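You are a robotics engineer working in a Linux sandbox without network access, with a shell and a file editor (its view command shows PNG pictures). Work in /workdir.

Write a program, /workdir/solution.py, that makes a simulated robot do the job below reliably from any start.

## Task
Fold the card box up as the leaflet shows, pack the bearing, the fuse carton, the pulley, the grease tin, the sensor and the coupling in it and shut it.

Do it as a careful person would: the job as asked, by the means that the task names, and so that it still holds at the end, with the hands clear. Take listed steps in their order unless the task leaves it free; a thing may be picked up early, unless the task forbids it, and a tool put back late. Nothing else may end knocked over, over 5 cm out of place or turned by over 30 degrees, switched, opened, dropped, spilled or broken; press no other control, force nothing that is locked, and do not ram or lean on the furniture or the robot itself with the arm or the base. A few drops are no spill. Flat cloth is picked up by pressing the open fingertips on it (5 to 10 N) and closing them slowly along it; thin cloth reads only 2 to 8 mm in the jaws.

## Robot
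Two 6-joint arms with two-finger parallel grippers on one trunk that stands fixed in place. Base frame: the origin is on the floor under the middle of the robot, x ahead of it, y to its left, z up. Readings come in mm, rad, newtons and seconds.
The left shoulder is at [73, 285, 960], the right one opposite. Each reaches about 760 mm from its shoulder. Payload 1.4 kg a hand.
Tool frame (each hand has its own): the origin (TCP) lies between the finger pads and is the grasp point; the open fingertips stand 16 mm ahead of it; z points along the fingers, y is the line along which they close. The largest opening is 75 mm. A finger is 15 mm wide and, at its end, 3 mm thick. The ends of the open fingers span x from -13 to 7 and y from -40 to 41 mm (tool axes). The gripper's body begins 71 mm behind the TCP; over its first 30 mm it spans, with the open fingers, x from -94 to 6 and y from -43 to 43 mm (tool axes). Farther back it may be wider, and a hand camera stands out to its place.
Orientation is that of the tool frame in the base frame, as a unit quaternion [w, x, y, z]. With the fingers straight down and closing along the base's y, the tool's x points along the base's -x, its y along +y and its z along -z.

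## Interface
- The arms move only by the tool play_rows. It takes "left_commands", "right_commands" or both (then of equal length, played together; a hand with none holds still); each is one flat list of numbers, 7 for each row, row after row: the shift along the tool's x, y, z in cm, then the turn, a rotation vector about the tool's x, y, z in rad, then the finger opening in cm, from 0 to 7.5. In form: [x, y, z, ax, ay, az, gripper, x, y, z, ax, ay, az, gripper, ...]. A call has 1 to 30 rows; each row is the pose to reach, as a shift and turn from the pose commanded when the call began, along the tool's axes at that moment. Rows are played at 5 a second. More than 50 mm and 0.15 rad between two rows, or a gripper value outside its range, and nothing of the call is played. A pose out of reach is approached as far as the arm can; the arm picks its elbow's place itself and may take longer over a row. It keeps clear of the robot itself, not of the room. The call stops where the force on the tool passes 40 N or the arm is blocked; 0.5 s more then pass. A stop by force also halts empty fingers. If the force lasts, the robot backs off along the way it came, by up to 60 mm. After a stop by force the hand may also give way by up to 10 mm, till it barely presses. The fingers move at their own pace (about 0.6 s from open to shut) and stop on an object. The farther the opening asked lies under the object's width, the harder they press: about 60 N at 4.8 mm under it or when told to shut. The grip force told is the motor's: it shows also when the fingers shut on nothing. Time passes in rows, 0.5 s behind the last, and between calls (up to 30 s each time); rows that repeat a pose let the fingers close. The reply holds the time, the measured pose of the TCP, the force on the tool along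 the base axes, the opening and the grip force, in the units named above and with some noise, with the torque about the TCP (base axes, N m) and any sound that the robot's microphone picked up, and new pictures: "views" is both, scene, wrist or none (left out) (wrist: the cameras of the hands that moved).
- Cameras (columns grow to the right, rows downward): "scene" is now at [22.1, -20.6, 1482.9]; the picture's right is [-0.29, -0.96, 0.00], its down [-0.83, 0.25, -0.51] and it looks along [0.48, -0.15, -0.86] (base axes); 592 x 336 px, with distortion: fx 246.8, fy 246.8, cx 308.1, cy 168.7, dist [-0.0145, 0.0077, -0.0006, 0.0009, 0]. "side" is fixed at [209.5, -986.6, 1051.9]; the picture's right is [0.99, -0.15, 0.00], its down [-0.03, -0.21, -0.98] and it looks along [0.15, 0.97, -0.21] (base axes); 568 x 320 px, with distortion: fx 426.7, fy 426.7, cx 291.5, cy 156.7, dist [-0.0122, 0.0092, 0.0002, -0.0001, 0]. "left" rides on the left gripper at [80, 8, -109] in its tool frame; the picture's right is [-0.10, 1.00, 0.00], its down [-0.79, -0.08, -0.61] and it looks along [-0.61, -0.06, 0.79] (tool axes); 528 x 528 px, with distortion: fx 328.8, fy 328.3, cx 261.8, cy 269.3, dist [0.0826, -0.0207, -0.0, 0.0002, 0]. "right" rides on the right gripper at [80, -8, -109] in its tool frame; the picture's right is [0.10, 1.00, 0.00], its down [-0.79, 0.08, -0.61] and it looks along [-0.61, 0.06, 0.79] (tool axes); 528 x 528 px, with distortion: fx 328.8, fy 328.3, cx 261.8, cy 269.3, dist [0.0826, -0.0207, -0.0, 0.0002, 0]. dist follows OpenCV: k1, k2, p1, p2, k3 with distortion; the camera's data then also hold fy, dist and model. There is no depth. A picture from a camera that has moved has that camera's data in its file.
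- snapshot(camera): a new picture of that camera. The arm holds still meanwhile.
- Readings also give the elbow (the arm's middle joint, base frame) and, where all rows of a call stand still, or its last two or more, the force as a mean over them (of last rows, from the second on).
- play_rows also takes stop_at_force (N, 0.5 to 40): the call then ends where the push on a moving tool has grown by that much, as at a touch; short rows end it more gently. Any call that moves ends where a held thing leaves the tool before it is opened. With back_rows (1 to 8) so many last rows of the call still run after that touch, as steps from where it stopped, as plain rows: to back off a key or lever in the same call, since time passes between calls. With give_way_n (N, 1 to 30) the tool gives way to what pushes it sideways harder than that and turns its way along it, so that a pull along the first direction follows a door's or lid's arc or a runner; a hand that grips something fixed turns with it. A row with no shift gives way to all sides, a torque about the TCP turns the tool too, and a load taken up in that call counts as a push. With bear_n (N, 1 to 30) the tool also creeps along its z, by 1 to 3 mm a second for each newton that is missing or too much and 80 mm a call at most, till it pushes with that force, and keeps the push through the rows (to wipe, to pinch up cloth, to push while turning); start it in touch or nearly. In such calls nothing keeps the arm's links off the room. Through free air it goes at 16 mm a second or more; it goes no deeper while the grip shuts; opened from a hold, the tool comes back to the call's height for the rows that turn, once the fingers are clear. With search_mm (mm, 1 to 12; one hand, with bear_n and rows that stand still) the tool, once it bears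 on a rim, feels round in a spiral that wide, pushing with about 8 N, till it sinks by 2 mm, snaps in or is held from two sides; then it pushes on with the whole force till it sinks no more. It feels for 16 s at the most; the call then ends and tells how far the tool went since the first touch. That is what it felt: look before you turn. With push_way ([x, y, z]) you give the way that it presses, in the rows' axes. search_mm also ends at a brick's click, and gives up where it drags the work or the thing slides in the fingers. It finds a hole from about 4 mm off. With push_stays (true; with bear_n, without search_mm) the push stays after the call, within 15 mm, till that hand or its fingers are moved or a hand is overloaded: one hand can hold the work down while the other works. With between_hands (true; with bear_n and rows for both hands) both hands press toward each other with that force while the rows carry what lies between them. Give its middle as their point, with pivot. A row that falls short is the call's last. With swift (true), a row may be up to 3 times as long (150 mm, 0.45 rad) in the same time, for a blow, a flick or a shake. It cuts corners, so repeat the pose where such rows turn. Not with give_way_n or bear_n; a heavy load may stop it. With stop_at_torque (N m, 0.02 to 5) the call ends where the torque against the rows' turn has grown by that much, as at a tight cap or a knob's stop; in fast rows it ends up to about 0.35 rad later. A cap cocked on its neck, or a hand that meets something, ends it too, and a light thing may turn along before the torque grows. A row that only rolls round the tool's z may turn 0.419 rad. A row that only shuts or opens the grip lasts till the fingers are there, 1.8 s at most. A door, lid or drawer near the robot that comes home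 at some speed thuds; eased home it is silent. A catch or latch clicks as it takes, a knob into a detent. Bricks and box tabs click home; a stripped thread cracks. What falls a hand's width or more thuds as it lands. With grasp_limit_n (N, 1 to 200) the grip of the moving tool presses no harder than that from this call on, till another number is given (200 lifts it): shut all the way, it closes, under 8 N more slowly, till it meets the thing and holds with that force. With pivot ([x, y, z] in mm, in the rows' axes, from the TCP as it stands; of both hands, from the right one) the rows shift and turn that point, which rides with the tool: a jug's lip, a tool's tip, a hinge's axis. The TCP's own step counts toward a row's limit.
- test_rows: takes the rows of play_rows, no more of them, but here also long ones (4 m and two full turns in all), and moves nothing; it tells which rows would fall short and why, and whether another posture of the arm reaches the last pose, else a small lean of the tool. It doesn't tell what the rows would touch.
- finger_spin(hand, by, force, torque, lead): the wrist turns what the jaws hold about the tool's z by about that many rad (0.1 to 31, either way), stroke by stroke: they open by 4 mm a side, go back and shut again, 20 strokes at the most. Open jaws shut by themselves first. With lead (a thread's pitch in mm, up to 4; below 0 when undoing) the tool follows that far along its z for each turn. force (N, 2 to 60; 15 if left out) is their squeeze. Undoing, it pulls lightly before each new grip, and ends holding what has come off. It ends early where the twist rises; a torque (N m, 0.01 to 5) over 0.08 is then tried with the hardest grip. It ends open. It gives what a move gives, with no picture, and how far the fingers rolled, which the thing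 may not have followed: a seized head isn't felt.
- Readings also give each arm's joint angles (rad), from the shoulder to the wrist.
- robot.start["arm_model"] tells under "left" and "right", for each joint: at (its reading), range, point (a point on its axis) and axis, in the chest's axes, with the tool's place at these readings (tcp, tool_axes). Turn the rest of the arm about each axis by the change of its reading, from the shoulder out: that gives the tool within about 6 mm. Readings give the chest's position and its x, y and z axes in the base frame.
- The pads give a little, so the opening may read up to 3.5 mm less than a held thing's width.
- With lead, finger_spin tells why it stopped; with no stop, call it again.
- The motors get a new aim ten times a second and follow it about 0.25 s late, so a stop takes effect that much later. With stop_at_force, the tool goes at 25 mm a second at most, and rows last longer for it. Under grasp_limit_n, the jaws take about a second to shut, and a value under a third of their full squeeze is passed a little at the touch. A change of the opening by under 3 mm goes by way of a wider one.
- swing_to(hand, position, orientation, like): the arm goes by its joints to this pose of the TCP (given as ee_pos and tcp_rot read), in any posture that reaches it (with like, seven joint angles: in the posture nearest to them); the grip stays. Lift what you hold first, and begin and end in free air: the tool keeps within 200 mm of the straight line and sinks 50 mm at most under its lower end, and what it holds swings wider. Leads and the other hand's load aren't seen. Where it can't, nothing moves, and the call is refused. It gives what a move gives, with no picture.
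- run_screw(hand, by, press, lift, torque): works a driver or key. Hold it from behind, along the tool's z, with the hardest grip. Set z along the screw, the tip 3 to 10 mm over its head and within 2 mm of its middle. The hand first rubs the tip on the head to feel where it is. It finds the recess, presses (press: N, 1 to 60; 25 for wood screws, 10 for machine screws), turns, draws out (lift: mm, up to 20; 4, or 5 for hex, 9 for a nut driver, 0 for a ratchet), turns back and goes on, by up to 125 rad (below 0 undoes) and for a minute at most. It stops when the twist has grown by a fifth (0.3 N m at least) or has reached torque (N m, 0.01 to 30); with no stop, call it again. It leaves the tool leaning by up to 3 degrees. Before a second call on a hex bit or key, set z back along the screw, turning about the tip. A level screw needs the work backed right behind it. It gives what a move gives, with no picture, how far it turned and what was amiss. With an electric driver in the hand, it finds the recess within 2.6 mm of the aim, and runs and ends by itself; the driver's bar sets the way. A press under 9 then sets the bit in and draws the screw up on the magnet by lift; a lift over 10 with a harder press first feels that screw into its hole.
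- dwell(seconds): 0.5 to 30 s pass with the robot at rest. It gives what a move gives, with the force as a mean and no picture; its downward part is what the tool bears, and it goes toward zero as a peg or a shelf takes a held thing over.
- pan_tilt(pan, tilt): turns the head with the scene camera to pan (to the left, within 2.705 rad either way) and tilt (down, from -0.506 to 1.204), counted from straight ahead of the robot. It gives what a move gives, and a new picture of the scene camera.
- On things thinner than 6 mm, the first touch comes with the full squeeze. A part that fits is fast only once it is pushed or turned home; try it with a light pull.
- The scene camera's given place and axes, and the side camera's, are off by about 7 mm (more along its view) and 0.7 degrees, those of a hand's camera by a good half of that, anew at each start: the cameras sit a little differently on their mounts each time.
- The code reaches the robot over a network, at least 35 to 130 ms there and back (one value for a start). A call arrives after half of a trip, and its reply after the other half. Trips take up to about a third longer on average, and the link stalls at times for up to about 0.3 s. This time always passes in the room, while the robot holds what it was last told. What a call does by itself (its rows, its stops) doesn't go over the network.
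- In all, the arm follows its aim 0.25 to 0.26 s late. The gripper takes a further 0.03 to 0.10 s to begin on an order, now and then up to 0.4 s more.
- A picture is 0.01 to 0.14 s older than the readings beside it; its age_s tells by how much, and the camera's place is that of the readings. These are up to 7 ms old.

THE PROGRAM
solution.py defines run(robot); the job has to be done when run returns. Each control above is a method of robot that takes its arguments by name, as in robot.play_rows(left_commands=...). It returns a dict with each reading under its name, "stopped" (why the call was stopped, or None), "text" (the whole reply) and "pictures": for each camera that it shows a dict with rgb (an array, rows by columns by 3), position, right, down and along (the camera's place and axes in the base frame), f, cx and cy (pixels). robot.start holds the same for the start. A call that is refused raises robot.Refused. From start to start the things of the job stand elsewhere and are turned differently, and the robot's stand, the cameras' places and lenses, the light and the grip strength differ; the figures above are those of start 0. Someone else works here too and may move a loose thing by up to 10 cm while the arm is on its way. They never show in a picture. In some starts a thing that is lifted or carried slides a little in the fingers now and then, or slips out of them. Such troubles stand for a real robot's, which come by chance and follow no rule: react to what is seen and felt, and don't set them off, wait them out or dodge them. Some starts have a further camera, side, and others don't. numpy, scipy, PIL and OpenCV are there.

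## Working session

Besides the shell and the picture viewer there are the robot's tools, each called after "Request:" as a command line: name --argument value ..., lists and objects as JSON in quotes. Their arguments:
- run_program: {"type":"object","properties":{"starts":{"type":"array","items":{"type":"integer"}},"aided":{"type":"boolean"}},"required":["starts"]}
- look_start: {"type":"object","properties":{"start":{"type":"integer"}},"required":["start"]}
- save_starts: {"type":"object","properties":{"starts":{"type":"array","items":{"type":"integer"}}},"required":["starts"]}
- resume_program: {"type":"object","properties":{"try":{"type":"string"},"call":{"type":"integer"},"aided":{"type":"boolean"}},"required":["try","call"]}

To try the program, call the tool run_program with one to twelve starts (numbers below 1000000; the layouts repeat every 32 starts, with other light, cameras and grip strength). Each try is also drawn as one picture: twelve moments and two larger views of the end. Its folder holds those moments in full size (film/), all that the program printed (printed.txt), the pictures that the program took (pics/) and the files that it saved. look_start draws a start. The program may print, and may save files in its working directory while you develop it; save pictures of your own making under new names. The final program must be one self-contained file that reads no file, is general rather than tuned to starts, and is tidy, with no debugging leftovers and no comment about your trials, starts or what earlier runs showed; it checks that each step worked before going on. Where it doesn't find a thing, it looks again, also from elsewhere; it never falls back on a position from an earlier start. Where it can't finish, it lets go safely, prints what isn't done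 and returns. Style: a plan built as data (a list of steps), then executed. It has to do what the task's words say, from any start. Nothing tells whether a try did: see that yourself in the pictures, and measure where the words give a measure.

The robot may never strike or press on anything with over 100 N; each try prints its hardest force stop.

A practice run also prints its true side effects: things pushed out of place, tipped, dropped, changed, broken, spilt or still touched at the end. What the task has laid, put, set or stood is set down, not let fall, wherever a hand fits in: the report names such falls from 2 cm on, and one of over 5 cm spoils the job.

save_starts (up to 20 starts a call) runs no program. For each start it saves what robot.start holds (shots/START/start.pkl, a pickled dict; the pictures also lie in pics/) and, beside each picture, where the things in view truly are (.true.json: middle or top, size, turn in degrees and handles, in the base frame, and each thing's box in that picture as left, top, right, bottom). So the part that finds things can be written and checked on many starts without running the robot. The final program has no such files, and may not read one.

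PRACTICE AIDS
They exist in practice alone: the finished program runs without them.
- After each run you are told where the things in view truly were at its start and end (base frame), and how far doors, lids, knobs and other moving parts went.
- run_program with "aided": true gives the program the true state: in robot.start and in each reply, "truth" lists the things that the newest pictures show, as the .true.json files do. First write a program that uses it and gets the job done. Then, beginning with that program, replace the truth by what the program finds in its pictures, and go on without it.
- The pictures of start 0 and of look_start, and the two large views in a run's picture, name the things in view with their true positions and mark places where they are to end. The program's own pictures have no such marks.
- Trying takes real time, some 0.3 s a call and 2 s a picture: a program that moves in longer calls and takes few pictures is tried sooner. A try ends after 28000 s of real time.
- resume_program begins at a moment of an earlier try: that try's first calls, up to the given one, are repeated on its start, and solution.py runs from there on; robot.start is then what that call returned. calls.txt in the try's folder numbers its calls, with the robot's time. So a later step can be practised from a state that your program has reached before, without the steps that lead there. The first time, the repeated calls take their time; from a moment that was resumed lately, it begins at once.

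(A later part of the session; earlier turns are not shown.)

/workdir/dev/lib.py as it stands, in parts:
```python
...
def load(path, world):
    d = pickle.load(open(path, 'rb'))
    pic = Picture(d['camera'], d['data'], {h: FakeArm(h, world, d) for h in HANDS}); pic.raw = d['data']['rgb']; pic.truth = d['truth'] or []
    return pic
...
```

```bash
cd /workdir; cat src/d_see.py src/e_things.py
```

```text
# ---------------------------------------------------------------------------------------------
# Seeing. One state holds what is known of the arms' true geometry, of the cameras' mounts, and of
# the box's place and folds. It is fitted to the card's edges in each picture.
# ---------------------------------------------------------------------------------------------
OFFSET = {'left': slice(0, 6), 'right': slice(17, 23)}      # of the joints' readings
STAND = {'left': slice(6, 11), 'right': slice(23, 28)}      # shift and tilt of an arm's foot
MOUNT = {'left': slice(11, 17), 'right': slice(28, 34), 'scene': slice(34, 40)}
RIG, PLACE, ANGLE, SHAKE = slice(0, 40), slice(40, 43), slice(43, 57), slice(57, 63)
ARM_MEAN = [-.004, .009, .003, .044, -.007, 0, 8, 3, -3.5, -.003, -.023] + [0] * 6
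ARM_SPREAD = [.012, .012, .012, .045, .025, .07, 10, 7, 4, .008, .008] + [5] * 3 + [.007] * 3
PLAY = vec(.0035, .001, .0005, .001, .0015, .001)   # backlash of each joint (rad)
SAG = vec(0, 1.7e-5, 0, 8.6e-5, 12e-5, 0)           # unread bending for each mm of lever of the hand's weight (rad)
HAND_MASS = vec(-15, 0, -110)
FINGER_CORNERS = np.array([[6.5, -39.3, 16.0], [6.5, 39.3, 16.0]])     # of the open hand, as its camera sees them


def _edge_points():
    """Points along the panels' outlines: panel, whether on a crease, place and direction."""
    rows = []

    def add(panel, crease, *corners):
        for a, b in zip(corners, corners[1:]):
            a, b = vec(*a, CARD / 2), vec(*b, CARD / 2)
            n = max(1, int(np.linalg.norm(b - a) / 6))
            rows.extend((NAMES.index(panel), crease, *(a + (b - a) * (i + .5) / n), *unit(b - a)) for i in range(n))

    for name, (_, _, _, outline) in PANELS.items():
        for a, b in zip(outline, outline[1:] + outline[:1]):
            creases = [fold for fold, (parent, point, axis, _) in PANELS.items() if parent and name in (fold, parent)
                       and all(abs(np.cross(vec(*p, 0) - vec(*point, 0), axis)[2]) < .1 for p in (a, b))]
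            if name == 'inner' and not creases and a[1] == b[1]:
                add(name, False, (-30, a[1]), (30, a[1]))
            elif name in creases or not creases:
                add(name, bool(creases), a, b)
    add('inner', False, *TABS)
    add('inner', False, *mirrored(TABS))
    rows = np.array(rows)
    return rows[:, 0].astype(int), rows[:, 1] > 0, rows[:, 2:5], rows[:, 5:]


def _faces(outline):
    """The planes that bound a panel, as normal and distance; padded to nine."""
    corners = vec(*np.transpose(outline), 0)
    normals = unit(np.cross(np.roll(corners, -1, 0) - corners, EZ))
    return np.vstack([np.c_[normals, dot(normals, corners)], [0, 0, -1, 0], *[[0, 0, 1, CARD]] * (8 - len(outline))])


EDGE_PANEL, EDGE_CREASE, EDGE_POINT, EDGE_ALONG = _edge_points()
FACES = np.array([_faces(outline) for *_, outline in PANELS.values()])
MOVED_BY = np.array([[name in carried_by(fold) for fold in FOLDS] for name in NAMES])
PARENTS = [NAMES.index(PANELS[fold][0]) for fold in FOLDS]
HINGE_POINT, HINGE_AXIS = np.array([[(*PANELS[fold][1], CARD / 2), PANELS[fold][2]] for fold in FOLDS]).swapaxes(0, 1)
Edges = namedtuple('Edges', 'panel p along across half on_card')


def panel_arrays(angles):
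    return [np.array(part) for part in zip(*panel_poses(angles).values())]


def cast(eye, points, R, t):
    """How far from the eye the rays toward some points meet the card (box frame); inf where they miss it."""
    normals = FACES[..., :3] @ inv(R)
    room = FACES[..., 3] + dot(normals, (t - eye)[:, None])
    slope = (unit(points - eye) @ normals.reshape(-1, 3).T).reshape(len(points), *room.shape) + 1e-9
    depth = room / slope
    enter, leave = np.where(slope < 0, depth, 0).max(-1), np.where(slope > 0, depth, np.inf).min(-1)
    return np.where(enter < leave, enter, np.inf).min(-1)


def contours(eye, angles, panels=NAMES):
    """The edges of the card that show from a place (box frame): middle of each, half its width, and what lies behind it."""
    R, t = panel_arrays(angles)
    some = np.isin(EDGE_PANEL, [NAMES.index(name) for name in panels])
    panel, crease = EDGE_PANEL[some], EDGE_CREASE[some]
    p, along, up = apply(R[panel], EDGE_POINT[some]) + t[panel], apply(R[panel], EDGE_ALONG[some]), R[panel, :, 2]
    ray, out, distance = unit(p - eye), np.cross(along, up), np.linalg.norm(p - eye, axis=1)
    across = unit(np.cross(ray, along) + 1e-9)
    across *= col(np.where(dot(across, out) < 0, -1, 1))
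    half = CARD / 2 * np.where(crease, 1, abs(dot(up, across)))
    first, second = (cast(eye, p + across * col(half + beyond), R, t) - distance for beyond in (.4, 3.5))
    flutes = (dot(out, ray) < 0) & ~crease
    shown = (first > -3) & (second > 6) & (abs(dot(ray, along)) < .95)
    return Edges(*(part[shown] for part in (panel, p + across * col(half * ~flutes), along, across, half * flutes, second < np.inf)))


def fold_slopes(edges, gain, angles):
    """How the edges shift in a picture with each fold."""
    R, t = (part[PARENTS] for part in panel_arrays(angles))
    return MOVED_BY[edges.panel] * dot(gain[:, None], np.cross(apply(R, HINGE_AXIS), edges.p[:, None] - apply(R, HINGE_POINT) - t))


class Picture:
    """One picture, with its colours taken relative to the grey table, and with the arms masked."""

    def __init__(self, camera, data, arms):
        self.camera, arm = camera, arms.get(camera)
        self.joints, self.slack = (arm.q.copy(), arm.slack) if arm else (None, None)
        self.R = Rotation.from_matrix(np.array([data['right'], data['down'], data['along']]).T).as_matrix()
        self.t = np.array(data['position'], float)
        self.K = np.array([[data['f'], 0, data['cx']], [0, data.get('fy', data['f']), data['cy']], [0, 0, 1]])
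        self.dist = np.array(data.get('dist', np.zeros(5)), float)
        rgb = cv2.GaussianBlur(data['rgb'].astype(np.float32), (0, 0), .6) + 2
        white = rgb[490:520, 200:330].mean((0, 1)) / .27 if arm else np.median(rgb[::4, ::4], (0, 1))
        self.rgb = rgb / white
        grey, warm = self.rgb.mean(2), self.rgb[..., 0] - self.rgb[..., 2]
        self.card = np.clip((cv2.blur(warm, (2, 2)) / grey - .12) / .16, 0, 1)
        robot, dark = self.covered(arms.values()), np.uint8((grey < .42) & (self.card < .2))
        rim = cv2.morphologyEx(dark, cv2.MORPH_OPEN, np.ones((3, 3))) & cv2.dilate(robot, np.ones((25, 25) if arm else (9, 9)))
        self.hidden = robot | cv2.dilate(rim, np.ones((3, 3)))
        self.layers = np.dstack([grey, 2 * warm, self.card, 1 - self.hidden]).astype(np.float32)

    def covered(self, arms):
        """The pixels that the arms and their slab take up."""
        rows, columns = self.card.shape
        rays = unit(self.rays(np.stack(grid(np.arange(1.5, columns, 4), np.arange(1.5, rows, 4)), 1))) @ self.R.T
        balls = np.vstack([body(arm.kin, arm.q, arm.width) if arm.hand == self.camera else arm.body(arm.q, arm.width) for arm in arms])
        distance = np.linalg.norm(balls[:, :3] - self.t, axis=1)
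        balls, distance = balls[distance > balls[:, 3] + 30], distance[distance > balls[:, 3] + 30]
        hit = (np.float32(rays) @ np.float32(balls[:, :3] - self.t).T > np.sqrt(distance ** 2 - balls[:, 3] ** 2)).any(1)
        depths = np.sort((np.array(PLATE)[:, None] - self.t) / (rays + 1e-9), 0)
        hit |= np.maximum(depths[0].max(1), 0) < depths[1].min(1)
        return cv2.resize(np.uint8(hit.reshape(columns // 4, -1).T), (columns, rows), interpolation=cv2.INTER_NEAREST)

    def pixels(self, points):
        """Where points given in the camera's axes show."""
        x, y = np.moveaxis(points[..., :2] / np.maximum(points[..., 2:], 1e-3), -1, 0)
        r2 = np.minimum(x * x + y * y, 3.0)
        k1, k2, p1, p2, k3 = self.dist
        d = 1 + r2 * (k1 + r2 * (k2 + r2 * k3))
        return vec(x * d + 2 * p1 * x * y + p2 * (r2 + 2 * x * x), y * d + p1 * (r2 + 2 * y * y) + 2 * p2 * x * y) * np.diag(self.K)[:2] + self.K[:2, 2]

    def rays(self, uv):
        xy = cv2.undistortPoints(np.array(uv, float).reshape(1, -1, 2), self.K, self.dist).reshape(-1, 2)
        return np.c_[xy, np.ones(len(xy))]

    def profile(self, uv, normal, step, half, on_card, shifts):
        """How much each edge, shifted along its normal, looks like an edge of card; and whether it is in view there."""
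        def band(*offsets):
            lines = [uv[:, None] + normal[:, None] * col(shifts + col(offset)) + k * step[:, None] for offset in offsets for k in (-1, 0, 1)]
            return np.mean([sample(self.layers, line) for line in lines], 0)

        def differ(a, b):
            return np.hypot(a[..., 0] - b[..., 0], a[..., 1] - b[..., 1]) / (a[..., 0] + b[..., 0] + .1)

        inner, middle, outer = band(-half - 2), band(-.6 * half, .6 * half), band(half + 2)
        shown = np.minimum(inner[..., 3], outer[..., 3]) > .9
        likely = np.maximum(inner[..., 2], middle[..., 2]) * np.where(on_card[:, None], outer[..., 2], 1.1 - outer[..., 2])
        return np.sqrt(differ(inner, middle) * differ(outer, middle)) * likely * shown, shown


def sample(image, uv):
    """The image's values at a table of pixels; 0 outside it."""
    return cv2.remap(image, np.float32(np.clip(uv, -9, 9999)), None, cv2.INTER_LINEAR)


def evidence(response):
    """Edge responses brought to between 0 and 1."""
    return response ** 2 / (response ** 2 + .045 ** 2)


class World:
    def __init__(self, kin):
        self.kin, self.random, self.locked = kin, np.random.default_rng(0), []
        self.x = np.r_[ARM_MEAN * 2, np.zeros(29)]
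        self.P = np.diag(np.square(ARM_SPREAD * 2 + [7.] * 3 + [.012] * 3 + [20, 20, .1] + [1e-3] * 20))

    def box(self, x=None):
        a, b, yaw = (self.x if x is None else x)[PLACE]
        return about(EZ, yaw), vec(a, b, TABLE)

    def angles(self, x=None):
        return dict(zip(FOLDS, np.degrees((self.x if x is None else x)[ANGLE])))

    @property
    def pose(self):
        """The box's place and turn (degrees)."""
        return vec(*self.x[PLACE][:2], np.degrees(wrap(self.x[PLACE][2])))

    @pose.setter
    def pose(self, pose):
        self.x[PLACE] = *pose[:2], np.radians(pose[2])

    def assume(self, **angles):
        for fold, angle in angles.items():
            self.x[ANGLE][FOLDS.index(fold)] = np.radians(angle)

    def forget(self, part, spread):
        self.P[part, :] = self.P[:, part] = 0
        self.P[part, part] = np.diag(np.square(spread))

    def doubt(self, shift, spread, **spreads):
        """Allow for the box having moved by so many mm, and its folds by so many degrees."""
        self.forget(PLACE, [shift, shift, shift / 170])
        self.forget(ANGLE, np.radians([.02 if fold in self.locked else spreads.get(fold, spread) for fold in FOLDS]))

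    def spread(self, fold):
        return np.degrees(np.sqrt(np.diag(self.P)[ANGLE][FOLDS.index(fold)]))

    def stand(self, hand, x=None):
        """The shift and turn from an arm as it is read to the arm as it stands."""
        stand, foot = (self.x if x is None else x)[STAND[hand]], self.kin[hand].foot
        R = turn(vec(*stand[3:], 0))
        return foot + stand[:3] - R @ foot, R

    def bias(self, hand, q, x=None):
        """True joint angles less the ones read."""
        return (self.x if x is None else x)[OFFSET[hand]] - SAG * self.kin[hand].levers(q, HAND_MASS)[..., 2]

    def tool(self, hand, q, slack, x=None):
        (t, Q), (p, R) = self.stand(hand, x), self.kin[hand].forward(q + self.bias(hand, q, x) - PLAY * slack)
        return p @ Q.T + t, Q @ R

    def camera(self, pic, x=None):
        x = self.x if x is None else x
        mount, shake = x[MOUNT[pic.camera]], x[SHAKE]
        R, t = pic.R @ turn(mount[3:]), pic.t + pic.R @ mount[:3]
        if pic.camera in HANDS:
            (p0, R0), (p1, R1) = self.kin[pic.camera].forward(pic.joints), self.tool(pic.camera, pic.joints, pic.slack, x)
            R, t = R1 @ R0.T @ R, p1 + R1 @ R0.T @ (t - p0)
        return turn(shake[3:]) @ R, t + shake[:3]

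    def view(self, pic, x=None):
        """The camera's axes and place in the box frame."""
        (Rc, tc), (Rb, tb) = self.camera(pic, x), self.box(x)
        return Rb.T @ Rc, (tc - tb) @ Rb

    def twists(self, pic, x):
        """How the camera shifts and turns in the box frame with each part of the state."""
        R, t = self.view(pic, x)
        out = np.zeros((6, len(x)))
        for part in (PLACE, SHAKE, *(parts[pic.camera] for parts in (MOUNT, OFFSET, STAND) if pic.camera in parts)):
            for i in np.arange(len(x))[part][np.diag(self.P)[part] > 1e-11]:
                R2, t2 = self.view(pic, x + 1e-5 * (np.arange(len(x)) == i))
                out[:, i] = np.r_[t2 - t, (R2 @ R.T)[[2, 0, 1], [1, 2, 0]]] / 1e-5
        return out

    @staticmethod
    def measure(pic, R, eye, edges, shifts):
        """The edges that lie in the picture, the pixels they shift by for each mm, and their profiles."""
        uv = pic.pixels((edges.p - eye) @ R)
        inside = ((uv > 0) & (uv < pic.card.shape[::-1])).all(1) & ((edges.p - eye) @ R[:, 2] > 30)
        edges, uv = Edges(*(part[inside] for part in edges)), uv[inside]
        if not len(uv):
            return edges, np.zeros((0, 3)), np.zeros((0, len(shifts))), np.zeros((0, len(shifts)), bool)
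        slopes = np.stack([pic.pixels((edges.p + .1 * axis - eye) @ R) - uv for axis in np.eye(3)], -1) * 10
        step = apply(slopes, edges.along)
        normal = unit(step[:, ::-1] * [1, -1])
        normal *= col(np.sign(dot(normal, apply(slopes, edges.across))))
        gain = apply(inv(slopes), normal)
        return edges, gain, *pic.profile(uv, normal, 2.3 * step, edges.half * dot(gain, edges.across), edges.on_card, shifts)

    def solve(self, x, J, misses, sigma):
        """The state that best explains some measurements and what was known before, and its covariance."""
        known, d = np.linalg.inv(self.P), np.zeros(len(x))
        for soft in (6, 3, 2, 1.3, 1.3, 1.3):
            weight = 1 / sigma ** 2 / (1 + ((misses - J @ d) / sigma / soft) ** 2)
            H = known + J.T @ (J * col(weight))
            d = np.linalg.solve(H, J.T @ (weight * misses) + known @ (self.x - x))
        return x + d, np.linalg.inv(H)

    def consensus(self, J, root, scores, shifts):
        """The shifts of all edges, drawn together from the state's doubt, that the picture bears out best."""
        modes, sizes, _ = np.linalg.svd(J @ root, full_matrices=False)
        modes = (modes * sizes)[:, :max(1, (sizes > .7 * np.sqrt(len(J))).sum())]
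        mean, spread, rows = np.zeros(modes.shape[1]), np.eye(modes.shape[1]), np.arange(len(J))
        for _ in range(9):
            blur = np.clip(.25 * np.linalg.norm(modes @ spread) / np.sqrt(len(J)), .7, 5) / (shifts[1] - shifts[0])
            table = gaussian_filter1d(maximum_filter1d(scores, 1 + 2 * int(blur), 1), blur, 1)
            draws = mean + self.random.normal(size=(500, len(mean))) @ spread.T
            at = np.clip(np.rint((draws @ modes.T - shifts[0]) / (shifts[1] - shifts[0])).astype(int), 0, len(shifts) - 1)
            best = draws[np.argsort(1.2 * dot(draws, draws) - table[rows, at].sum(1))[:25]]
            mean, spread = best[:8].mean(0), np.linalg.cholesky(.8 * np.cov(best.T).reshape(len(mean), -1) + .2 * spread @ spread.T)
        return modes @ mean

    def fit(self, pic):
        """Fit the state to the edges in a picture. Tells how many of them it showed, and what share was found."""
        self.x[SHAKE] = 0
        self.forget(SHAKE, [.6] * 3 + [.0025] * 3 if pic.camera in HANDS else [1.5] * 3 + [3e-4] * 3)
        x, P, root = self.x.copy(), self.P, np.linalg.cholesky(self.P)
        for share in (1, .25, 0, 0):
            (R, eye), angles = self.view(pic, x), self.angles(x)
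            edges, gain, *_ = self.measure(pic, R, eye, contours(eye, angles), np.zeros(1))
            if len(gain) < 12:
                return 0, 0.
            J = -np.c_[gain, np.cross(edges.p - eye, gain)] @ self.twists(pic, x)
            J[:, ANGLE] = fold_slopes(edges, gain, angles)
            reach = np.clip(3 * share * np.percentile(np.linalg.norm(J @ root, axis=1), 80), 0, 90)
            shifts = np.linspace(-1, 1, 2 * int(min(2 * reach + 7, 70)) + 1) * (reach + 3.5)
            *_, response, shown = self.measure(pic, R, eye, edges, shifts)
            guess = self.consensus(J, share * root, np.where(shown, evidence(response), .3), shifts) if reach > 2 else np.zeros(len(J))
            near = response * (abs(shifts - col(guess)) < 3 + reach / 15)
            peak, rows = np.clip(near.argmax(1), 1, len(shifts) - 2), np.arange(len(J))
            before, top, after = (response[rows, peak + k] for k in (-1, 0, 1))
            found = (top > .03) & (top >= np.maximum(before, after)) & (np.minimum(before, after) > 0)
            misses = shifts[peak] + (shifts[1] - shifts[0]) * (before - after) / (2 * (before + after) - 4 * top - 1e-9)
            sigma = (.6 + .7 * np.linalg.norm(gain, axis=1) + reach / 20) * np.where(edges.on_card, 1.4, 1)
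            x, P = self.solve(x, J[found], misses[found], sigma[found])
        self.x, self.P = x, (P + P.T) / 2
        clear = shown[:, len(shifts) // 2] & ~edges.on_card
        return clear.sum(), (clear & found & (abs(misses) < 1.3 * sigma)).sum() / max(clear.sum(), 1)

    def support(self, pictures, angles, panels):
        """How far some pictures bear out the edges of some panels: for each edge point its panel, weight and evidence."""
        rows = []
        for pic in pictures:
            R, eye = self.view(pic)
            edges, gain, response, shown = self.measure(pic, R, eye, contours(eye, angles, panels), vec(-1, 0, 1) * (1.8 if pic.camera in HANDS else .5))
            rows.append([edges.panel, shown[:, 1] * np.clip(2 * np.linalg.norm(gain, axis=1), 0, 1), evidence(response.max(1))])
        return np.hstack(rows)

    def misfits(self, pictures):
        """The folds whose panels should show in the pictures, but do not."""
        panel, weight, found = self.support(pictures, self.angles(), NAMES)
        return [fold for i, fold in enumerate(FOLDS, 1) if fold not in self.locked and ((found - .45) * weight)[panel == i].sum() < -1.5]

    def scan(self, pictures, fold):
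        """Look for a fold's angle all over its range."""
        angles, scores = self.angles(), []
        choices = np.arange(-30 if fold[:3] in ('ear', 'win', 'tuc') else 0, 125, 2.5)
        for angle in choices:
            _, weight, found = self.support(pictures, {**angles, fold: angle}, carried_by(fold))
            scores.append((found - .45) @ weight)
        scores = gaussian_filter1d(np.array(scores), .7) - np.abs(choices - angles[fold]) / 15
        self.assume(**{fold: choices[scores.argmax()]})

    def ground(self, pic, xs, ys, height):
        """The pixels at which a level grid of points shows."""
        R, t = self.camera(pic)
        return pic.pixels((vec(xs[:, None], ys, TABLE + height) - t) @ R)

    def locate(self, pic, yaws):
        """Find the box anywhere on the table by its silhouette. Tells what share of it matches."""
        xs, ys, eye = np.arange(-150, 1050, 5.), np.arange(-650, 950, 5.), self.camera(pic)[1] - TABLE * EZ
        seen = sample(np.float32((2 * pic.card - 1) * (1 - pic.hidden)), self.ground(pic, xs, ys, 0))
        corners = [vec(*np.transpose(PANELS[name][3]), CARD / 2) @ R.T + t for name, (R, t) in panel_poses(self.angles()).items()]
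        middle, best = vec(*self.pose[:2], 0), (-np.inf,)
        for yaw in yaws:
            shape = np.zeros((160, 160), np.uint8)
            for points in corners:
                rays = points @ rz(yaw).T + middle - eye
                cv2.fillPoly(shape, [np.int32(((eye - middle - rays * eye[2] / rays[:, 2:])[:, 1::-1] / 5 + 80) * 16)], 1, shift=4)
            _, score, _, at = cv2.minMaxLoc(cv2.matchTemplate(seen, 2 * np.float32(shape) - cv2.dilate(shape, np.ones((9, 9))), cv2.TM_CCORR))
            best = max(best, (score / cv2.dilate(shape, np.ones((9, 9))).sum(), xs[at[1] + 80], ys[at[0] + 80], yaw))
        self.pose = best[1:]
        return best[0]

    def fit_fingers(self, pictures):
        """Fit a hand camera's mount to where the open fingertips show in some of its pictures."""
        pic, (p, R) = pictures[0], self.kin[pictures[0].camera].forward(pictures[0].joints)
        brightest = np.max([picture.rgb.max(2) for picture in pictures], 0)

        def expected(x):
            mount = x[MOUNT[pic.camera]]
            return pic.pixels((FINGER_CORNERS @ R.T + p - pic.t - pic.R @ mount[:3]) @ pic.R @ turn(mount[3:])).ravel()

        found = []
        for u, v in np.rint(expected(self.x)).astype(int).reshape(2, 2):
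            patch = brightest[v - 45:v + 70, u - 60:u + 60]
            labels = cv2.connectedComponents(np.uint8(patch < (np.percentile(patch[-10:], 15) + np.median(patch[:30])) / 2))[1]
            rows, columns = np.nonzero(labels == np.bincount(labels[-1], labels[-1] > 0).argmax())
            found += [u - 60 + columns[rows <= rows.min() + 2].mean(), v - 45 + rows.min() - .5]
        x = self.x
        for _ in range(2):
            J = np.transpose([(expected(x + 1e-5 * axis) - expected(x)) / 1e-5 for axis in np.eye(len(x))])
            x, P = self.solve(x, J, found - expected(x), np.full(4, 1.2))
        self.x, self.P = x, (P + P.T) / 2
        return np.abs(found - expected(x)).max()


# ---------------------------------------------------------------------------------------------
# The parts, their tray and the leaflet. A part is found by matching a drawing of it: layers of
# length, width, lower and upper height and colour, which are round where length and width agree.
# ---------------------------------------------------------------------------------------------
STEEL, RED, YELLOW, BLACK = (.8, .8, .8), (.95, .4, .27), (1.05, .85, .14), (.22, .22, .23)
GREEN, ORANGE, BLUE = (.27, .75, .36), (1.2, .62, .25), (.16, .36, .72)
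Part = namedtuple('Part', 'length width height slot layers')
PARTS = {
    'bearing': Part(42, 42, 16, (-52, 37), [(42, 42, 0, 16, STEEL), (33, 33, 16, 16, RED), (24.5, 24.5, 16, 16, STEEL)]),
    'fuse carton': Part(52, 34, 18, (-48, -22), [(52, 34, 0, 18, YELLOW)]),
    'pulley': Part(38, 38, 20, (0, 42), [(38, 38, 0, 13, BLACK), (22, 22, 13, 20, BLACK)]),
    'grease tin': Part(44, 44, 19, (52, 36), [(43, 43, 0, 13, STEEL), (44, 44, 13, 19, GREEN), (20, 20, 19, 19, (.65, .95, .7))]),
    'sensor': Part(52, 28, 18, (48, -24), [(46, 28, 0, 18, ORANGE)]),
    'coupling': Part(30, 30, 22, (0, -20), [(30, 30, 0, 9, BLUE), (29, 29, 9, 13, (.45, .15, .2)), (30, 30, 13, 22, BLUE)]),
}
TRAY_SIZE, TRAY_FLOOR, TRAY_RIM = vec(210, 270), 4., 12.
Sighting = namedtuple('Sighting', 'score foot yaw')


def rim(length, width):
    """The outline of a disc or a rectangle about the origin, anticlockwise."""
    if length == width:
        return length / 2 * vec(cos(np.arange(0, 360, 15)), sin(np.arange(0, 360, 15)), 0)
    return np.array([[1, 1, 0], [-1, 1, 0], [-1, -1, 0], [1, -1, 0]]) * vec(length, width, 0) / 2


def paint(canvas, points, pitch, colour):
    """Fill the hull of some points, given about the middle of a canvas."""
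    hull = cv2.convexHull(np.float32(points[:, 1::-1] / pitch + (len(canvas) - 1) / 2))
    return cv2.fillConvexPoly(canvas, np.int32(hull * 16), colour, shift=4)


def correlate(image, template):
    return cv2.matchTemplate(np.float32(image), np.float32(template), cv2.TM_CCORR)


def tints(rgb, darkness):
    """Colours without their brightness, and with a weight for darkness."""
    red, green, blue = np.moveaxis(rgb, -1, 0)
    grey = (red + green + blue) / 3
    return vec((red - blue) / (grey + .15), .7 * (2 * green - red - blue) / (grey + .15), darkness * np.clip(2.2 - 4 * grey, 0, 1))


def find_part(world, pic, name, near, reach):
    """The best match for a part within reach of a place, on the level of that place."""
    part, pitch, eye = PARTS[name], 1.2 if pic.camera in HANDS else 2.5, world.camera(pic)[1] - near
    n, darkness = int(44 / pitch), .6 * (name == 'pulley')
    steps = np.arange(-int(reach / pitch) - n, int(reach / pitch) + n + 1) * pitch
    uv = world.ground(pic, near[0] + steps, near[1] + steps, near[2] - TABLE + part.height)
    rgb, shown = sample(np.float32(pic.rgb), uv), sample(np.float32(1 - pic.hidden), uv) > .99
    if shown.sum() < 50:
        return Sighting(0., near, 0.)
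    ground = np.median(rgb[shown], 0)
    seen, best = (tints(rgb, darkness) - tints(ground, darkness)) * col(shown), Sighting(0., near, 0.)
    for yaw in [0.] if part.length == part.width else np.arange(0, 180, 4.):
        drawing, mask = np.float32(ground + np.zeros((6 * n + 3, 6 * n + 3, 3))), np.zeros((2 * n + 1, 2 * n + 1), np.uint8)
        for length, width, low, high, colour in part.layers:
            rays = np.vstack([rim(length, width) @ rz(yaw).T + z * EZ for z in (low, high)]) - eye
            points = eye + rays * (part.height - eye[2]) / rays[:, 2:]
            paint(drawing, points, pitch / 3, colour)
            paint(mask, points, pitch, 1)
        drawing = cv2.GaussianBlur(drawing, (0, 0), 3.3 * np.linalg.norm(eye) / pic.K[0, 0] / pitch)[1::3, 1::3]
        mask = cv2.dilate(mask, cv2.getStructuringElement(cv2.MORPH_ELLIPSE, (2 * int(6 / pitch) + 1,) * 2))
        drawing = (tints(drawing, darkness) - tints(ground, darkness)) * col(mask)
        _, score, _, at = cv2.minMaxLoc((2 * correlate(seen, drawing) - correlate(dot(seen, seen), mask)) / np.square(drawing).sum())
        if score > best.score:
            best = Sighting(score, near + vec(steps[at[1] + n], steps[at[0] + n], 0), yaw)
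    return best


def find_tray(world, pic, near):
    """The tray, by the step from its grey-blue to the lighter table."""
    steps, best = np.arange(-330, 331, 5.), Sighting(-np.inf, near, 0.)
    uv = world.ground(pic, near[0] + steps, near[1] + steps, TRAY_RIM / 2)
    rgb, shown = sample(np.float32(pic.rgb), uv) + .01, sample(np.float32(1 - pic.hidden), uv)
    blue = np.clip(12 * np.log(rgb[..., 2] / rgb[..., 0]), -.5, 1) + np.clip(4 * (np.median(rgb[shown > .5]) - rgb.mean(2)), 0, .7)
    for yaw in np.arange(0, 180, 2.):
        inner, tray, outer = (paint(np.zeros((81, 81), np.float32), rim(*TRAY_SIZE + 2 * grown) @ rz(yaw).T, 5, 1) for grown in (-22, -2, 16))
        _, score, _, at = cv2.minMaxLoc(correlate((blue - .6) * shown, 2 * tray - inner - outer) / (tray - inner).sum())
        if score > best.score:
            best = Sighting(score, vec(near[0] + steps[at[1] + 40], near[1] + steps[at[0] + 40], TABLE), yaw)
    return best


def find_leaflet(world, pic, taken):
    """The outline of the ground that the leaflet's drawings cover in a picture, if any; some outlines are known to be no part of it."""
    steps = np.arange(-900, 901, 5.)
    drawn = np.uint8(sample(np.float32(pic.card * (1 - pic.hidden)), world.ground(pic, 600 + steps, 400 + steps, 0)) > .6)
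    for outline in taken:
        drawn[cv2.dilate(paint(np.zeros_like(drawn), outline - [600, 400, 0], 5, 1), np.ones((13, 13))) > 0] = 0
    drawn = cv2.morphologyEx(drawn, cv2.MORPH_OPEN, np.ones((3, 3)))
    labels = cv2.connectedComponents(cv2.dilate(drawn, np.ones((25, 25))))[1] * drawn
    rows, columns = np.nonzero(drawn * (labels == np.bincount(labels.ravel(), drawn.ravel()).argmax()))
    return vec(600 + steps[rows], 400 + steps[columns], 0)


def prism(points, grown, top, yaw=0.):
    """Planes round the hull of some points on the table, and one above them."""
    around = yaw + np.arange(0, 360, 15)
    normals = vec(cos(around), sin(around), 0)
    return np.vstack([np.c_[normals, (points @ normals.T).max(0) + grown], [0, 0, 1, top]])


def prism_gap(balls, planes):
    return ((planes[:, :3] @ inv(balls[..., :3]) - planes[:, 3:]).max(-2) - balls[..., 3]).min(-1)


def part_balls(name):
    """A part as spheres, about the middle of its foot."""
    length, width, height, *_ = PARTS[name]
    if length == width:
        around = np.arange(0, 360, 45)
        return vec(*(length - height) / 2 * np.array([cos(around), sin(around)]), height / 2, height / 2)
    x, y = grid(np.linspace(-1, 1, 4) * (length - height * .8) / 2, np.linspace(-1, 1, 3) * (width - height * .8) / 2)
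    return vec(x, y, height / 2, height / 2)
```

View /workdir/runs/075_start41/film.png

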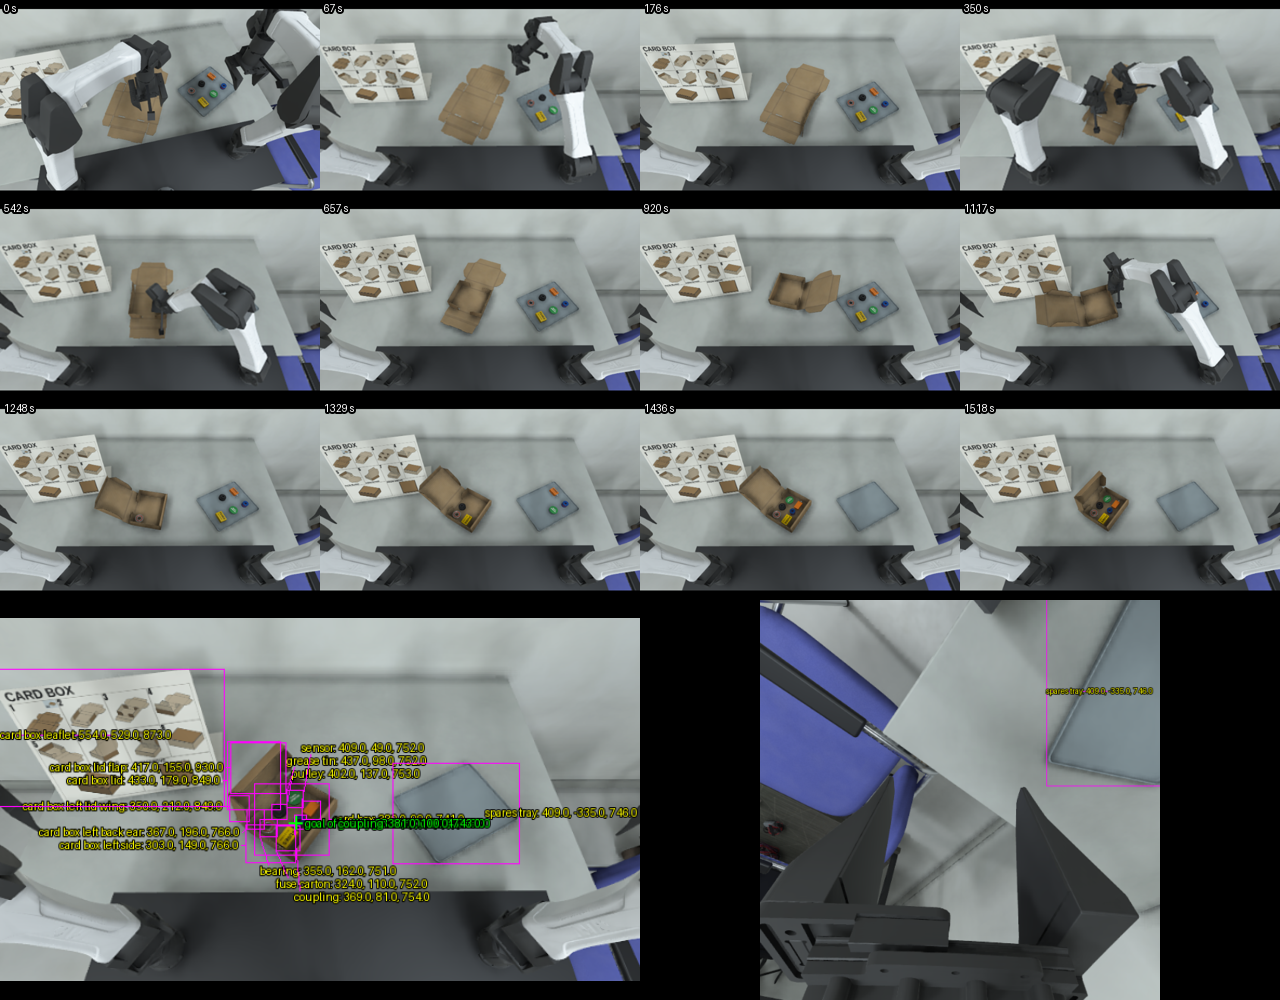

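```bash
cd /workdir; for s in 58; do echo == $s; tail -42 runs/075_start$s/log.txt | grep -v "settle\|glance" | cut -c1-220; done; for s in 32 39 41 45 58; do ls runs/075_start$s/p*.pkl | tail -4 | tr '\n' ' '; echo; done; cat dev/mont.py
```

```text
== 58
SURVEY 614 t 1496 cpu 192 [414 204 -9] [ 3.  -0.   0.3] ear_br:87 ear_bl:84(86) back:41(41) wing_r:93(94) wing_l:86(93) tuck:68(68) lying 0 packed 6
== see all the parts in the box
SURVEY 618 t 1505 cpu 194 [414 204 -9] [ 3.  -0.   0.3] ear_br:87 ear_bl:84(86) back:41(41) wing_r:93(94) wing_l:86(93) tuck:68(68) lying 0 packed 6
== shut the lid
> 618 left p [0 -73 86] z [0 0 -100] x [-100 0 0]
  623 pinched at [-2 -74 33] err [-2 -1 1] felt [0 0 0] w 8.9 ear_bl:86 box [411 204 741 -9 0]
  624 slid at [-26 -170 32] err [1 3 0] felt [0 -1 -1] w 8.9 ear_bl:86 box [400 102 741 -31 0]
  station [414 204 -9]inf [414 99 21]2.3 [444 99 14]2.7 [399 99 -31]2.2 4 4.1s
## shut the lid: the box had to be slid to a better place
SURVEY 633 t 1542 cpu 202 [403 99 -31] [ 2.6 -2.6  0.2] ear_br:85(88) ear_bl:81(86) back:39(41) wing_r:89(94) wing_l:92(93) tuck:68(68) lying 0 packed 6
== shut the lid
  station [403 99 -31]2.2 1 0.9s
> 633 left p [-20 205 185] z [21 0 -98] x [-98 0 -21] hold [74 -72 56] [-68 25 -69] [-55 46 70] -15
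  643 over at [-21 -46 104] err [-1 -2 -1] felt [0 -1 -2] w 75.0 hold [-1 -19 -45] tuck:67 lid:51 wing_l:93 box [395 91 741 -27 0]
  644 guide at [-20 -50 95] err [0 1 4] felt [0 -1 -5] w 75.0 hold [-1 -18 -46] tuck:66 lid:55 wing_l:93 box [395 91 741 -27 0]
   lag left [-12 -26 -22] 36 0.2 [-14 16 34 -81 -193 43] [1 -2 2] 2
   lag right [-2 -14 -35] 38 0.08 [-7 66 -22 -21 80 -3] [0 1 1] 2
   !! 645 ['stopped in row 2 (left hand): the held thing left the tool; the commanded pose is now the measured one']
  646 guide at [-20 -5 114] err [0 35 21] felt [1 -4 -8] w 54.7 hold [-3 -21 -48] tuck:89 lid:47 wing_l:93 box [397 88 741 -26 0]
   lag left [-19 -35 -32] 51 0.23 [6 42 27 -72 -227 22] [0 1 -1] 1
   lag right [-2 -16 -35] 38 0.07 [-15 51 15 -47 68 0] [-1 0 0] 1
   !! 647 ['stopped in row 1 (left hand): the held thing left the tool; the commanded pose is now the measured one']
   lag left [-18 -34 -31] 49 0.22 [6 42 26 -70 -218 21] [0 1 0] 2
   lag right [-2 -16 -34] 38 0.07 [-15 49 17 -48 67 0] [1 1 0] 2
   !! 648 ['stopped in row 1 (left hand): the held thing left the tool; the commanded pose is now the measured one']
  649 guide at [-21 11 121] err [-1 47 27] felt [1 -4 -8] w 44.1 hold [-3 -22 -47] lid:39 tuck:65 wing_l:93 box [397 86 741 -24 0]
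  650 guide at [-22 14 108] err [-2 54 29] felt [0 -5 -10] w 43.3 hold [-3 -22 -47] lid:61 tuck:66 wing_l:93 box [398 85 741 -24 0]
  651 guide at [-21 11 100] err [-1 55 31] felt [0 -6 -8] w 44.3 hold [-4 -22 -47] lid:60 tuck:67 wing_l:92 box [397 83 741 -24 0]
  653 down at [-12 -27 92] err [8 35 24] felt [1 -6 -10] w 75.0 lid:59 wing_l:91 tuck:66 wing_r:94 box [391 55 741 -23 0]
  654 down at [-11 -28 86] err [9 45 28] felt [1 -7 -13] w 75.0 lid:58 wing_l:91 tuck:66 wing_r:94 box [391 54 741 -23 0]
  655 down at [-11 -28 84] err [9 45 36] felt [2 -6 -18] w 75.0 lid:58 wing_l:90 tuck:66 wing_r:94 box [391 54 741 -23 0]
  656 pressed at [-10 -29 78] err [10 44 29] felt [1 -6 -18] w 75.0 lid:58 wing_l:90 tuck:66 wing_r:93 ear_bl:105 box [391 53 741 -24 0]
  657 leave at [-9 -30 80] err [11 43 30] felt [1 -7 -13] w 75.0 lid:56 wing_l:90 tuck:66 wing_r:93 ear_bl:88 box [391 53 741 -24 0]
  658 leave at [-8 -39 86] err [12 34 21] felt [0 -6 -8] w 75.0 lid:39 wing_l:90 wing_r:93 tuck:67 box [390 52 741 -24 0]
  659 leave at [-20 -61 107] err [0 12 -3] felt [0 -1 2] w 75.0 lid:36 wing_r:93 wing_l:90 tuck:67 box [370 29 741 -22 0]
FAILED the box is not to be seen on the table
runs/075_start32/p634_left.pkl runs/075_start32/p652_scene.pkl runs/075_start32/p654_left.pkl runs/075_start32/p657_right.pkl 
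runs/075_start39/p685_left.pkl runs/075_start39/p703_scene.pkl runs/075_start39/p705_left.pkl runs/075_start39/p708_right.pkl 
runs/075_start41/p606_left.pkl runs/075_start41/p624_scene.pkl runs/075_start41/p626_left.pkl runs/075_start41/p629_right.pkl 
runs/075_start45/p596_right.pkl runs/075_start45/p598_scene.pkl runs/075_start45/p602_right.pkl runs/075_start45/p607_left.pkl 
runs/075_start58/p641_left.pkl runs/075_start58/p662_scene.pkl runs/075_start58/p664_scene.pkl runs/075_start58/p666_scene.pkl 
import sys
from PIL import Image, ImageDraw
out=sys.argv[1]; cols=int(sys.argv[2]); fs=sys.argv[3:]
rot=False; sc=1
while fs and fs[0].startswith('-'):
    if fs[0]=='-r': rot=True
    else: sc=float(fs[0][2:])
    fs=fs[1:]
ims=[Image.open(f).convert('RGB') for f in fs]
if rot: ims=[i.rotate(180) if i.width==i.height else i for i in ims]
ims=[i.resize((int(i.width*sc),int(i.height*sc)),Image.LANCZOS) for i in ims]
w=max(i.width for i in ims);h=max(i.height for i in ims)
W=Image.new('RGB',(w*cols,h*((len(ims)+cols-1)//cols)))
for k,(i,f) in enumerate(zip(ims,fs)):
    ImageDraw.Draw(i).text((3,3),f.split('/')[-1][:-4],fill=(255,0,0))
    W.paste(i,((k%cols)*w,(k//cols)*h))
W.save(out)
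```

```bash
cd /workdir; cat > dev/pk.py <<'E'
import sys,pickle,cv2,numpy as np
out,cols=sys.argv[1],int(sys.argv[2]); ims=[]
for f in sys.argv[3:]:
    d=pickle.load(open(f,'rb')); im=cv2.imdecode(d['jpg'],1)[...,::-1]
    if d['camera']=='scene': im=cv2.resize(im[60:280,190:410],(400,400),interpolation=cv2.INTER_CUBIC)
    else: im=cv2.resize(im,(400,400),interpolation=cv2.INTER_AREA)
    im=np.ascontiguousarray(im); cv2.putText(im,f[5:-4],(3,14),0,.5,(0,0,255),1); ims.append(im)
while len(ims)%cols: ims.append(0*ims[0])
cv2.imwrite(out,np.vstack([np.hstack(ims[i:i+cols]) for i in range(0,len(ims),cols)]))
E
python3 dev/pk.py /tmp/a.png 4 runs/075_start32/p65[247]*.pkl runs/075_start58/p641_left.pkl runs/075_start39/p70[358]*.pkl runs/075_start58/p662_scene.pkl runs/075_start41/p62[469]*.pkl runs/075_start41/p606_left.pkl
```

```text
(no output)
```

View /tmp/a.png

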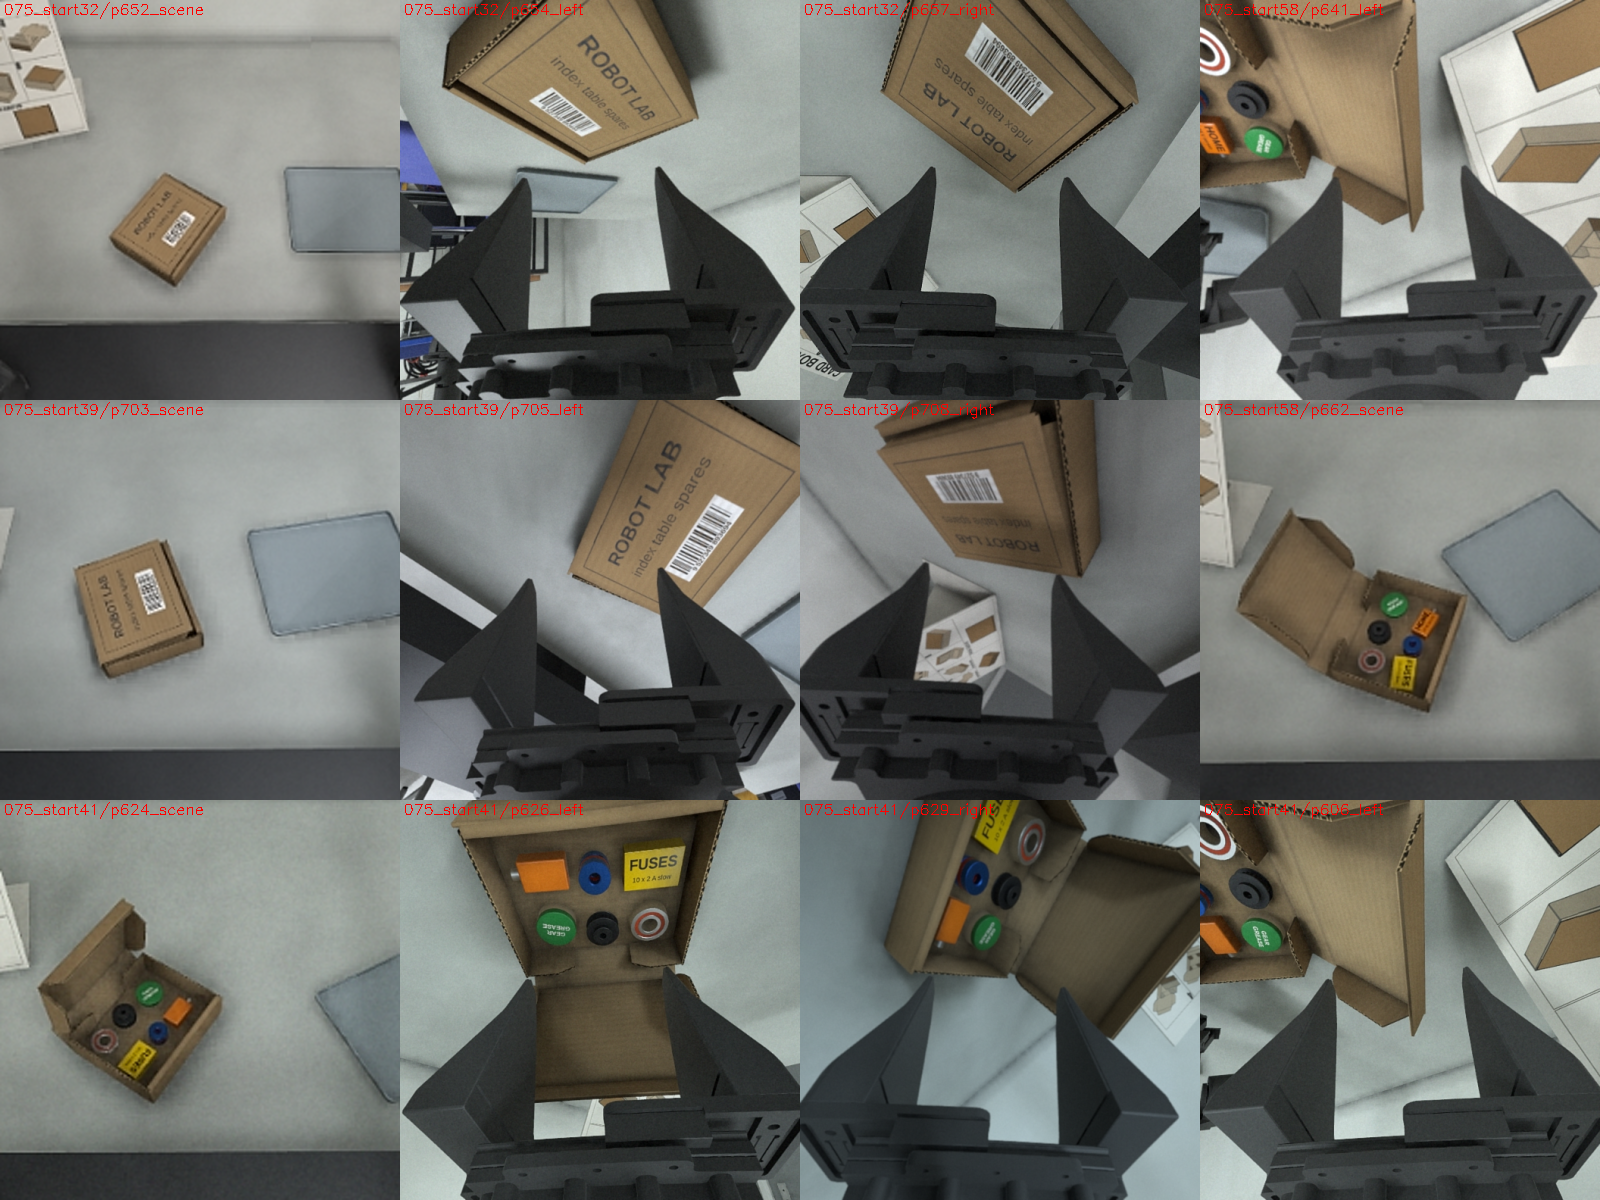

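```bash
cd /workdir; for d in runs/075_*; do echo "--- $d"; grep -n "^##\|FAILED\|!!" $d/log.txt | grep -v "held thing left\|heard: \|had to be slid\|is not where it was" | cut -c1-230; echo "steps: $(grep '^==' $d/log.txt | cut -c4- | uniq -c | awk '$1>1' | sed 's/  */ /g; s/ the / /' | tr '\n' ';')"; done
```

```text
--- runs/075_start32
steps:  2 lift right side; 2 lift left side; 2 fold back right ear in; 2 fold front right ear in; 2 roll front wall over the ears; 2 raise back wall; 2 bend right wing; 2 bend tuck; 2 pack bearing;
--- runs/075_start36
140:   !! 304 ['right hand out of reach, approached as far as the arm can: row 19 (row 19: joint 4 at its end (1 is at the shoulder); short by 11.0 mm and 0.052 rad)']
141:FAILED a pose was out of reach
steps:  2 lift right side; 2 fold back right ear in; 2 fold front right ear in; 5 fold back left ear in;
--- runs/075_start37
275:## pack the bearing: the bearing is not where it should be
278:## pack the bearing: the bearing is not to be found
281:## pack the bearing: the bearing is not to be found
284:## pack the bearing: the bearing is not to be found
287:## pack the bearing: the bearing is not to be found
290:## pack the bearing: the bearing is not to be found
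293:## pack the bearing: the bearing is not to be found
296:## pack the bearing: the bearing is not to be found
298:FAILED could not pack the bearing
steps:  3 lift right side; 2 fold back right ear in; 3 fold front left ear in; 2 fold back left ear in; 2 crease front wall; 2 bend right wing; 2 bend left wing; 2 bend tuck; 9 pack bearing;
--- runs/075_start39
steps:  2 lift right side; 2 fold back right ear in; 2 fold front right ear in; 6 fold front left ear in; 2 raise back wall; 2 bend right wing; 3 bend tuck;
--- runs/075_start41
41:   !! 123 ['the left forearm leant on something, up to 6 N']
98:   !! 241 ["left hand out of reach, approached as far as the arm can: row 6 (row 6: the arm would meet the robot's body; short by 5.0 mm and 0.07 rad)"]
99:## crease the front wall: a pose was out of reach
100:   !! 242 ["left hand out of reach, approached as far as the arm can: row 3 (row 3: the arm would meet the robot's body; short by 15.0 mm and 0.0 rad)"]
steps:  2 fold front right ear in; 2 raise front wall; 2 bend right wing; 3 bend tuck; 2 pack bearing; 2 pack grease tin; 2 pack sensor;
--- runs/075_start43
262:FAILED the box is not to be seen on the table
steps:  3 lift right side; 3 raise right side; 2 fold front right ear in; 2 fold back left ear in; 2 crease front wall; 7 roll front wall over the ears;
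--- runs/075_start45
320:   !! 625 ['left hand out of reach, approached as far as the arm can: row 14 (row 14: joint 4 at its end (1 is at the shoulder); short by 19.0 mm and 0.035 rad)']
321:FAILED a pose was out of reach
steps:  2 lift right side; 2 fold front right ear in; 2 fold front left ear in; 2 fold back left ear in; 2 roll front wall over the ears; 2 bend right wing; 2 bend tuck; 2 pack bearing;
--- runs/075_start49
161:## raise the front wall: there is no place for the box where the arms can do it
198:## roll the front wall over the ears: there is no place for the box where the arms can do it
202:## roll the front wall over the ears: there is no place for the box where the arms can do it
206:## roll the front wall over the ears: there is no place for the box where the arms can do it
210:## roll the front wall over the ears: there is no place for the box where the arms can do it
214:## roll the front wall over the ears: there is no place for the box where the arms can do it
218:## roll the front wall over the ears: there is no place for the box where the arms can do it
220:FAILED could not roll the front wall over the ears
steps:  3 lift right side; 2 lift left side; 3 fold back right ear in; 2 fold front right ear in; 3 fold front left ear in; 3 raise front wall; 6 roll front wall over the ears;
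--- runs/075_start50
3:   !! 5 ['stopped in row 16 (left hand): the force on the tool passed its limit at 40 N (the readings are from after the stop); the commanded pose is now the measured one']
4:FAILED stopped in row 16 (left hand): the force on the tool passed its limit at 40 N (the readings are from after the stop); the commanded pose is now the measured one
steps: 
--- runs/075_start52
274:## pack the bearing: the bearing is not to be found
277:## pack the bearing: the bearing is not to be found
281:## pack the bearing: the bearing is not where it should be
284:## pack the bearing: the bearing is not to be found
287:## pack the bearing: the bearing is not to be found
290:## pack the bearing: the bearing is not to be found
292:FAILED could not pack the bearing
steps:  3 lift right side; 2 fold back right ear in; 2 fold front right ear in; 2 raise back wall; 2 bend right wing; 2 bend left wing; 2 bend tuck; 9 pack bearing;
--- runs/075_start53
6:   !! 46 ["right hand out of reach, approached as far as the arm can: row 21 (row 21: the arm would meet the robot's body; short by 6.0 mm and 0.017 rad)"]
7:## lift the right side: a pose was out of reach
74:   !! 190 ["left hand out of reach, approached as far as the arm can: row 8 (row 8: the arm would meet the robot's body; short by 10.0 mm and 0.035 rad)"]
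75:## fold the back right ear in: a pose was out of reach
76:   !! 191 ["left hand out of reach, approached as far as the arm can: row 3 (row 3: the arm would meet the robot's body; short by 12.0 mm and 0.0 rad)"]
77:   !! 192 ['left hand out of reach, approached as far as the arm can: row 13 (row 13: joint 4 at its end (1 is at the shoulder); short by 18.0 mm and 0.035 rad)']
78:FAILED a pose was out of reach
steps:  2 lift right side; 2 lift left side; 2 fold back right ear in;
--- runs/075_start58
332:FAILED the box is not to be seen on the table
steps:  2 fold back right ear in; 2 fold front left ear in; 2 raise back wall; 2 bend right wing; 4 bend tuck; 2 pack grease tin; 2 shut lid;
```

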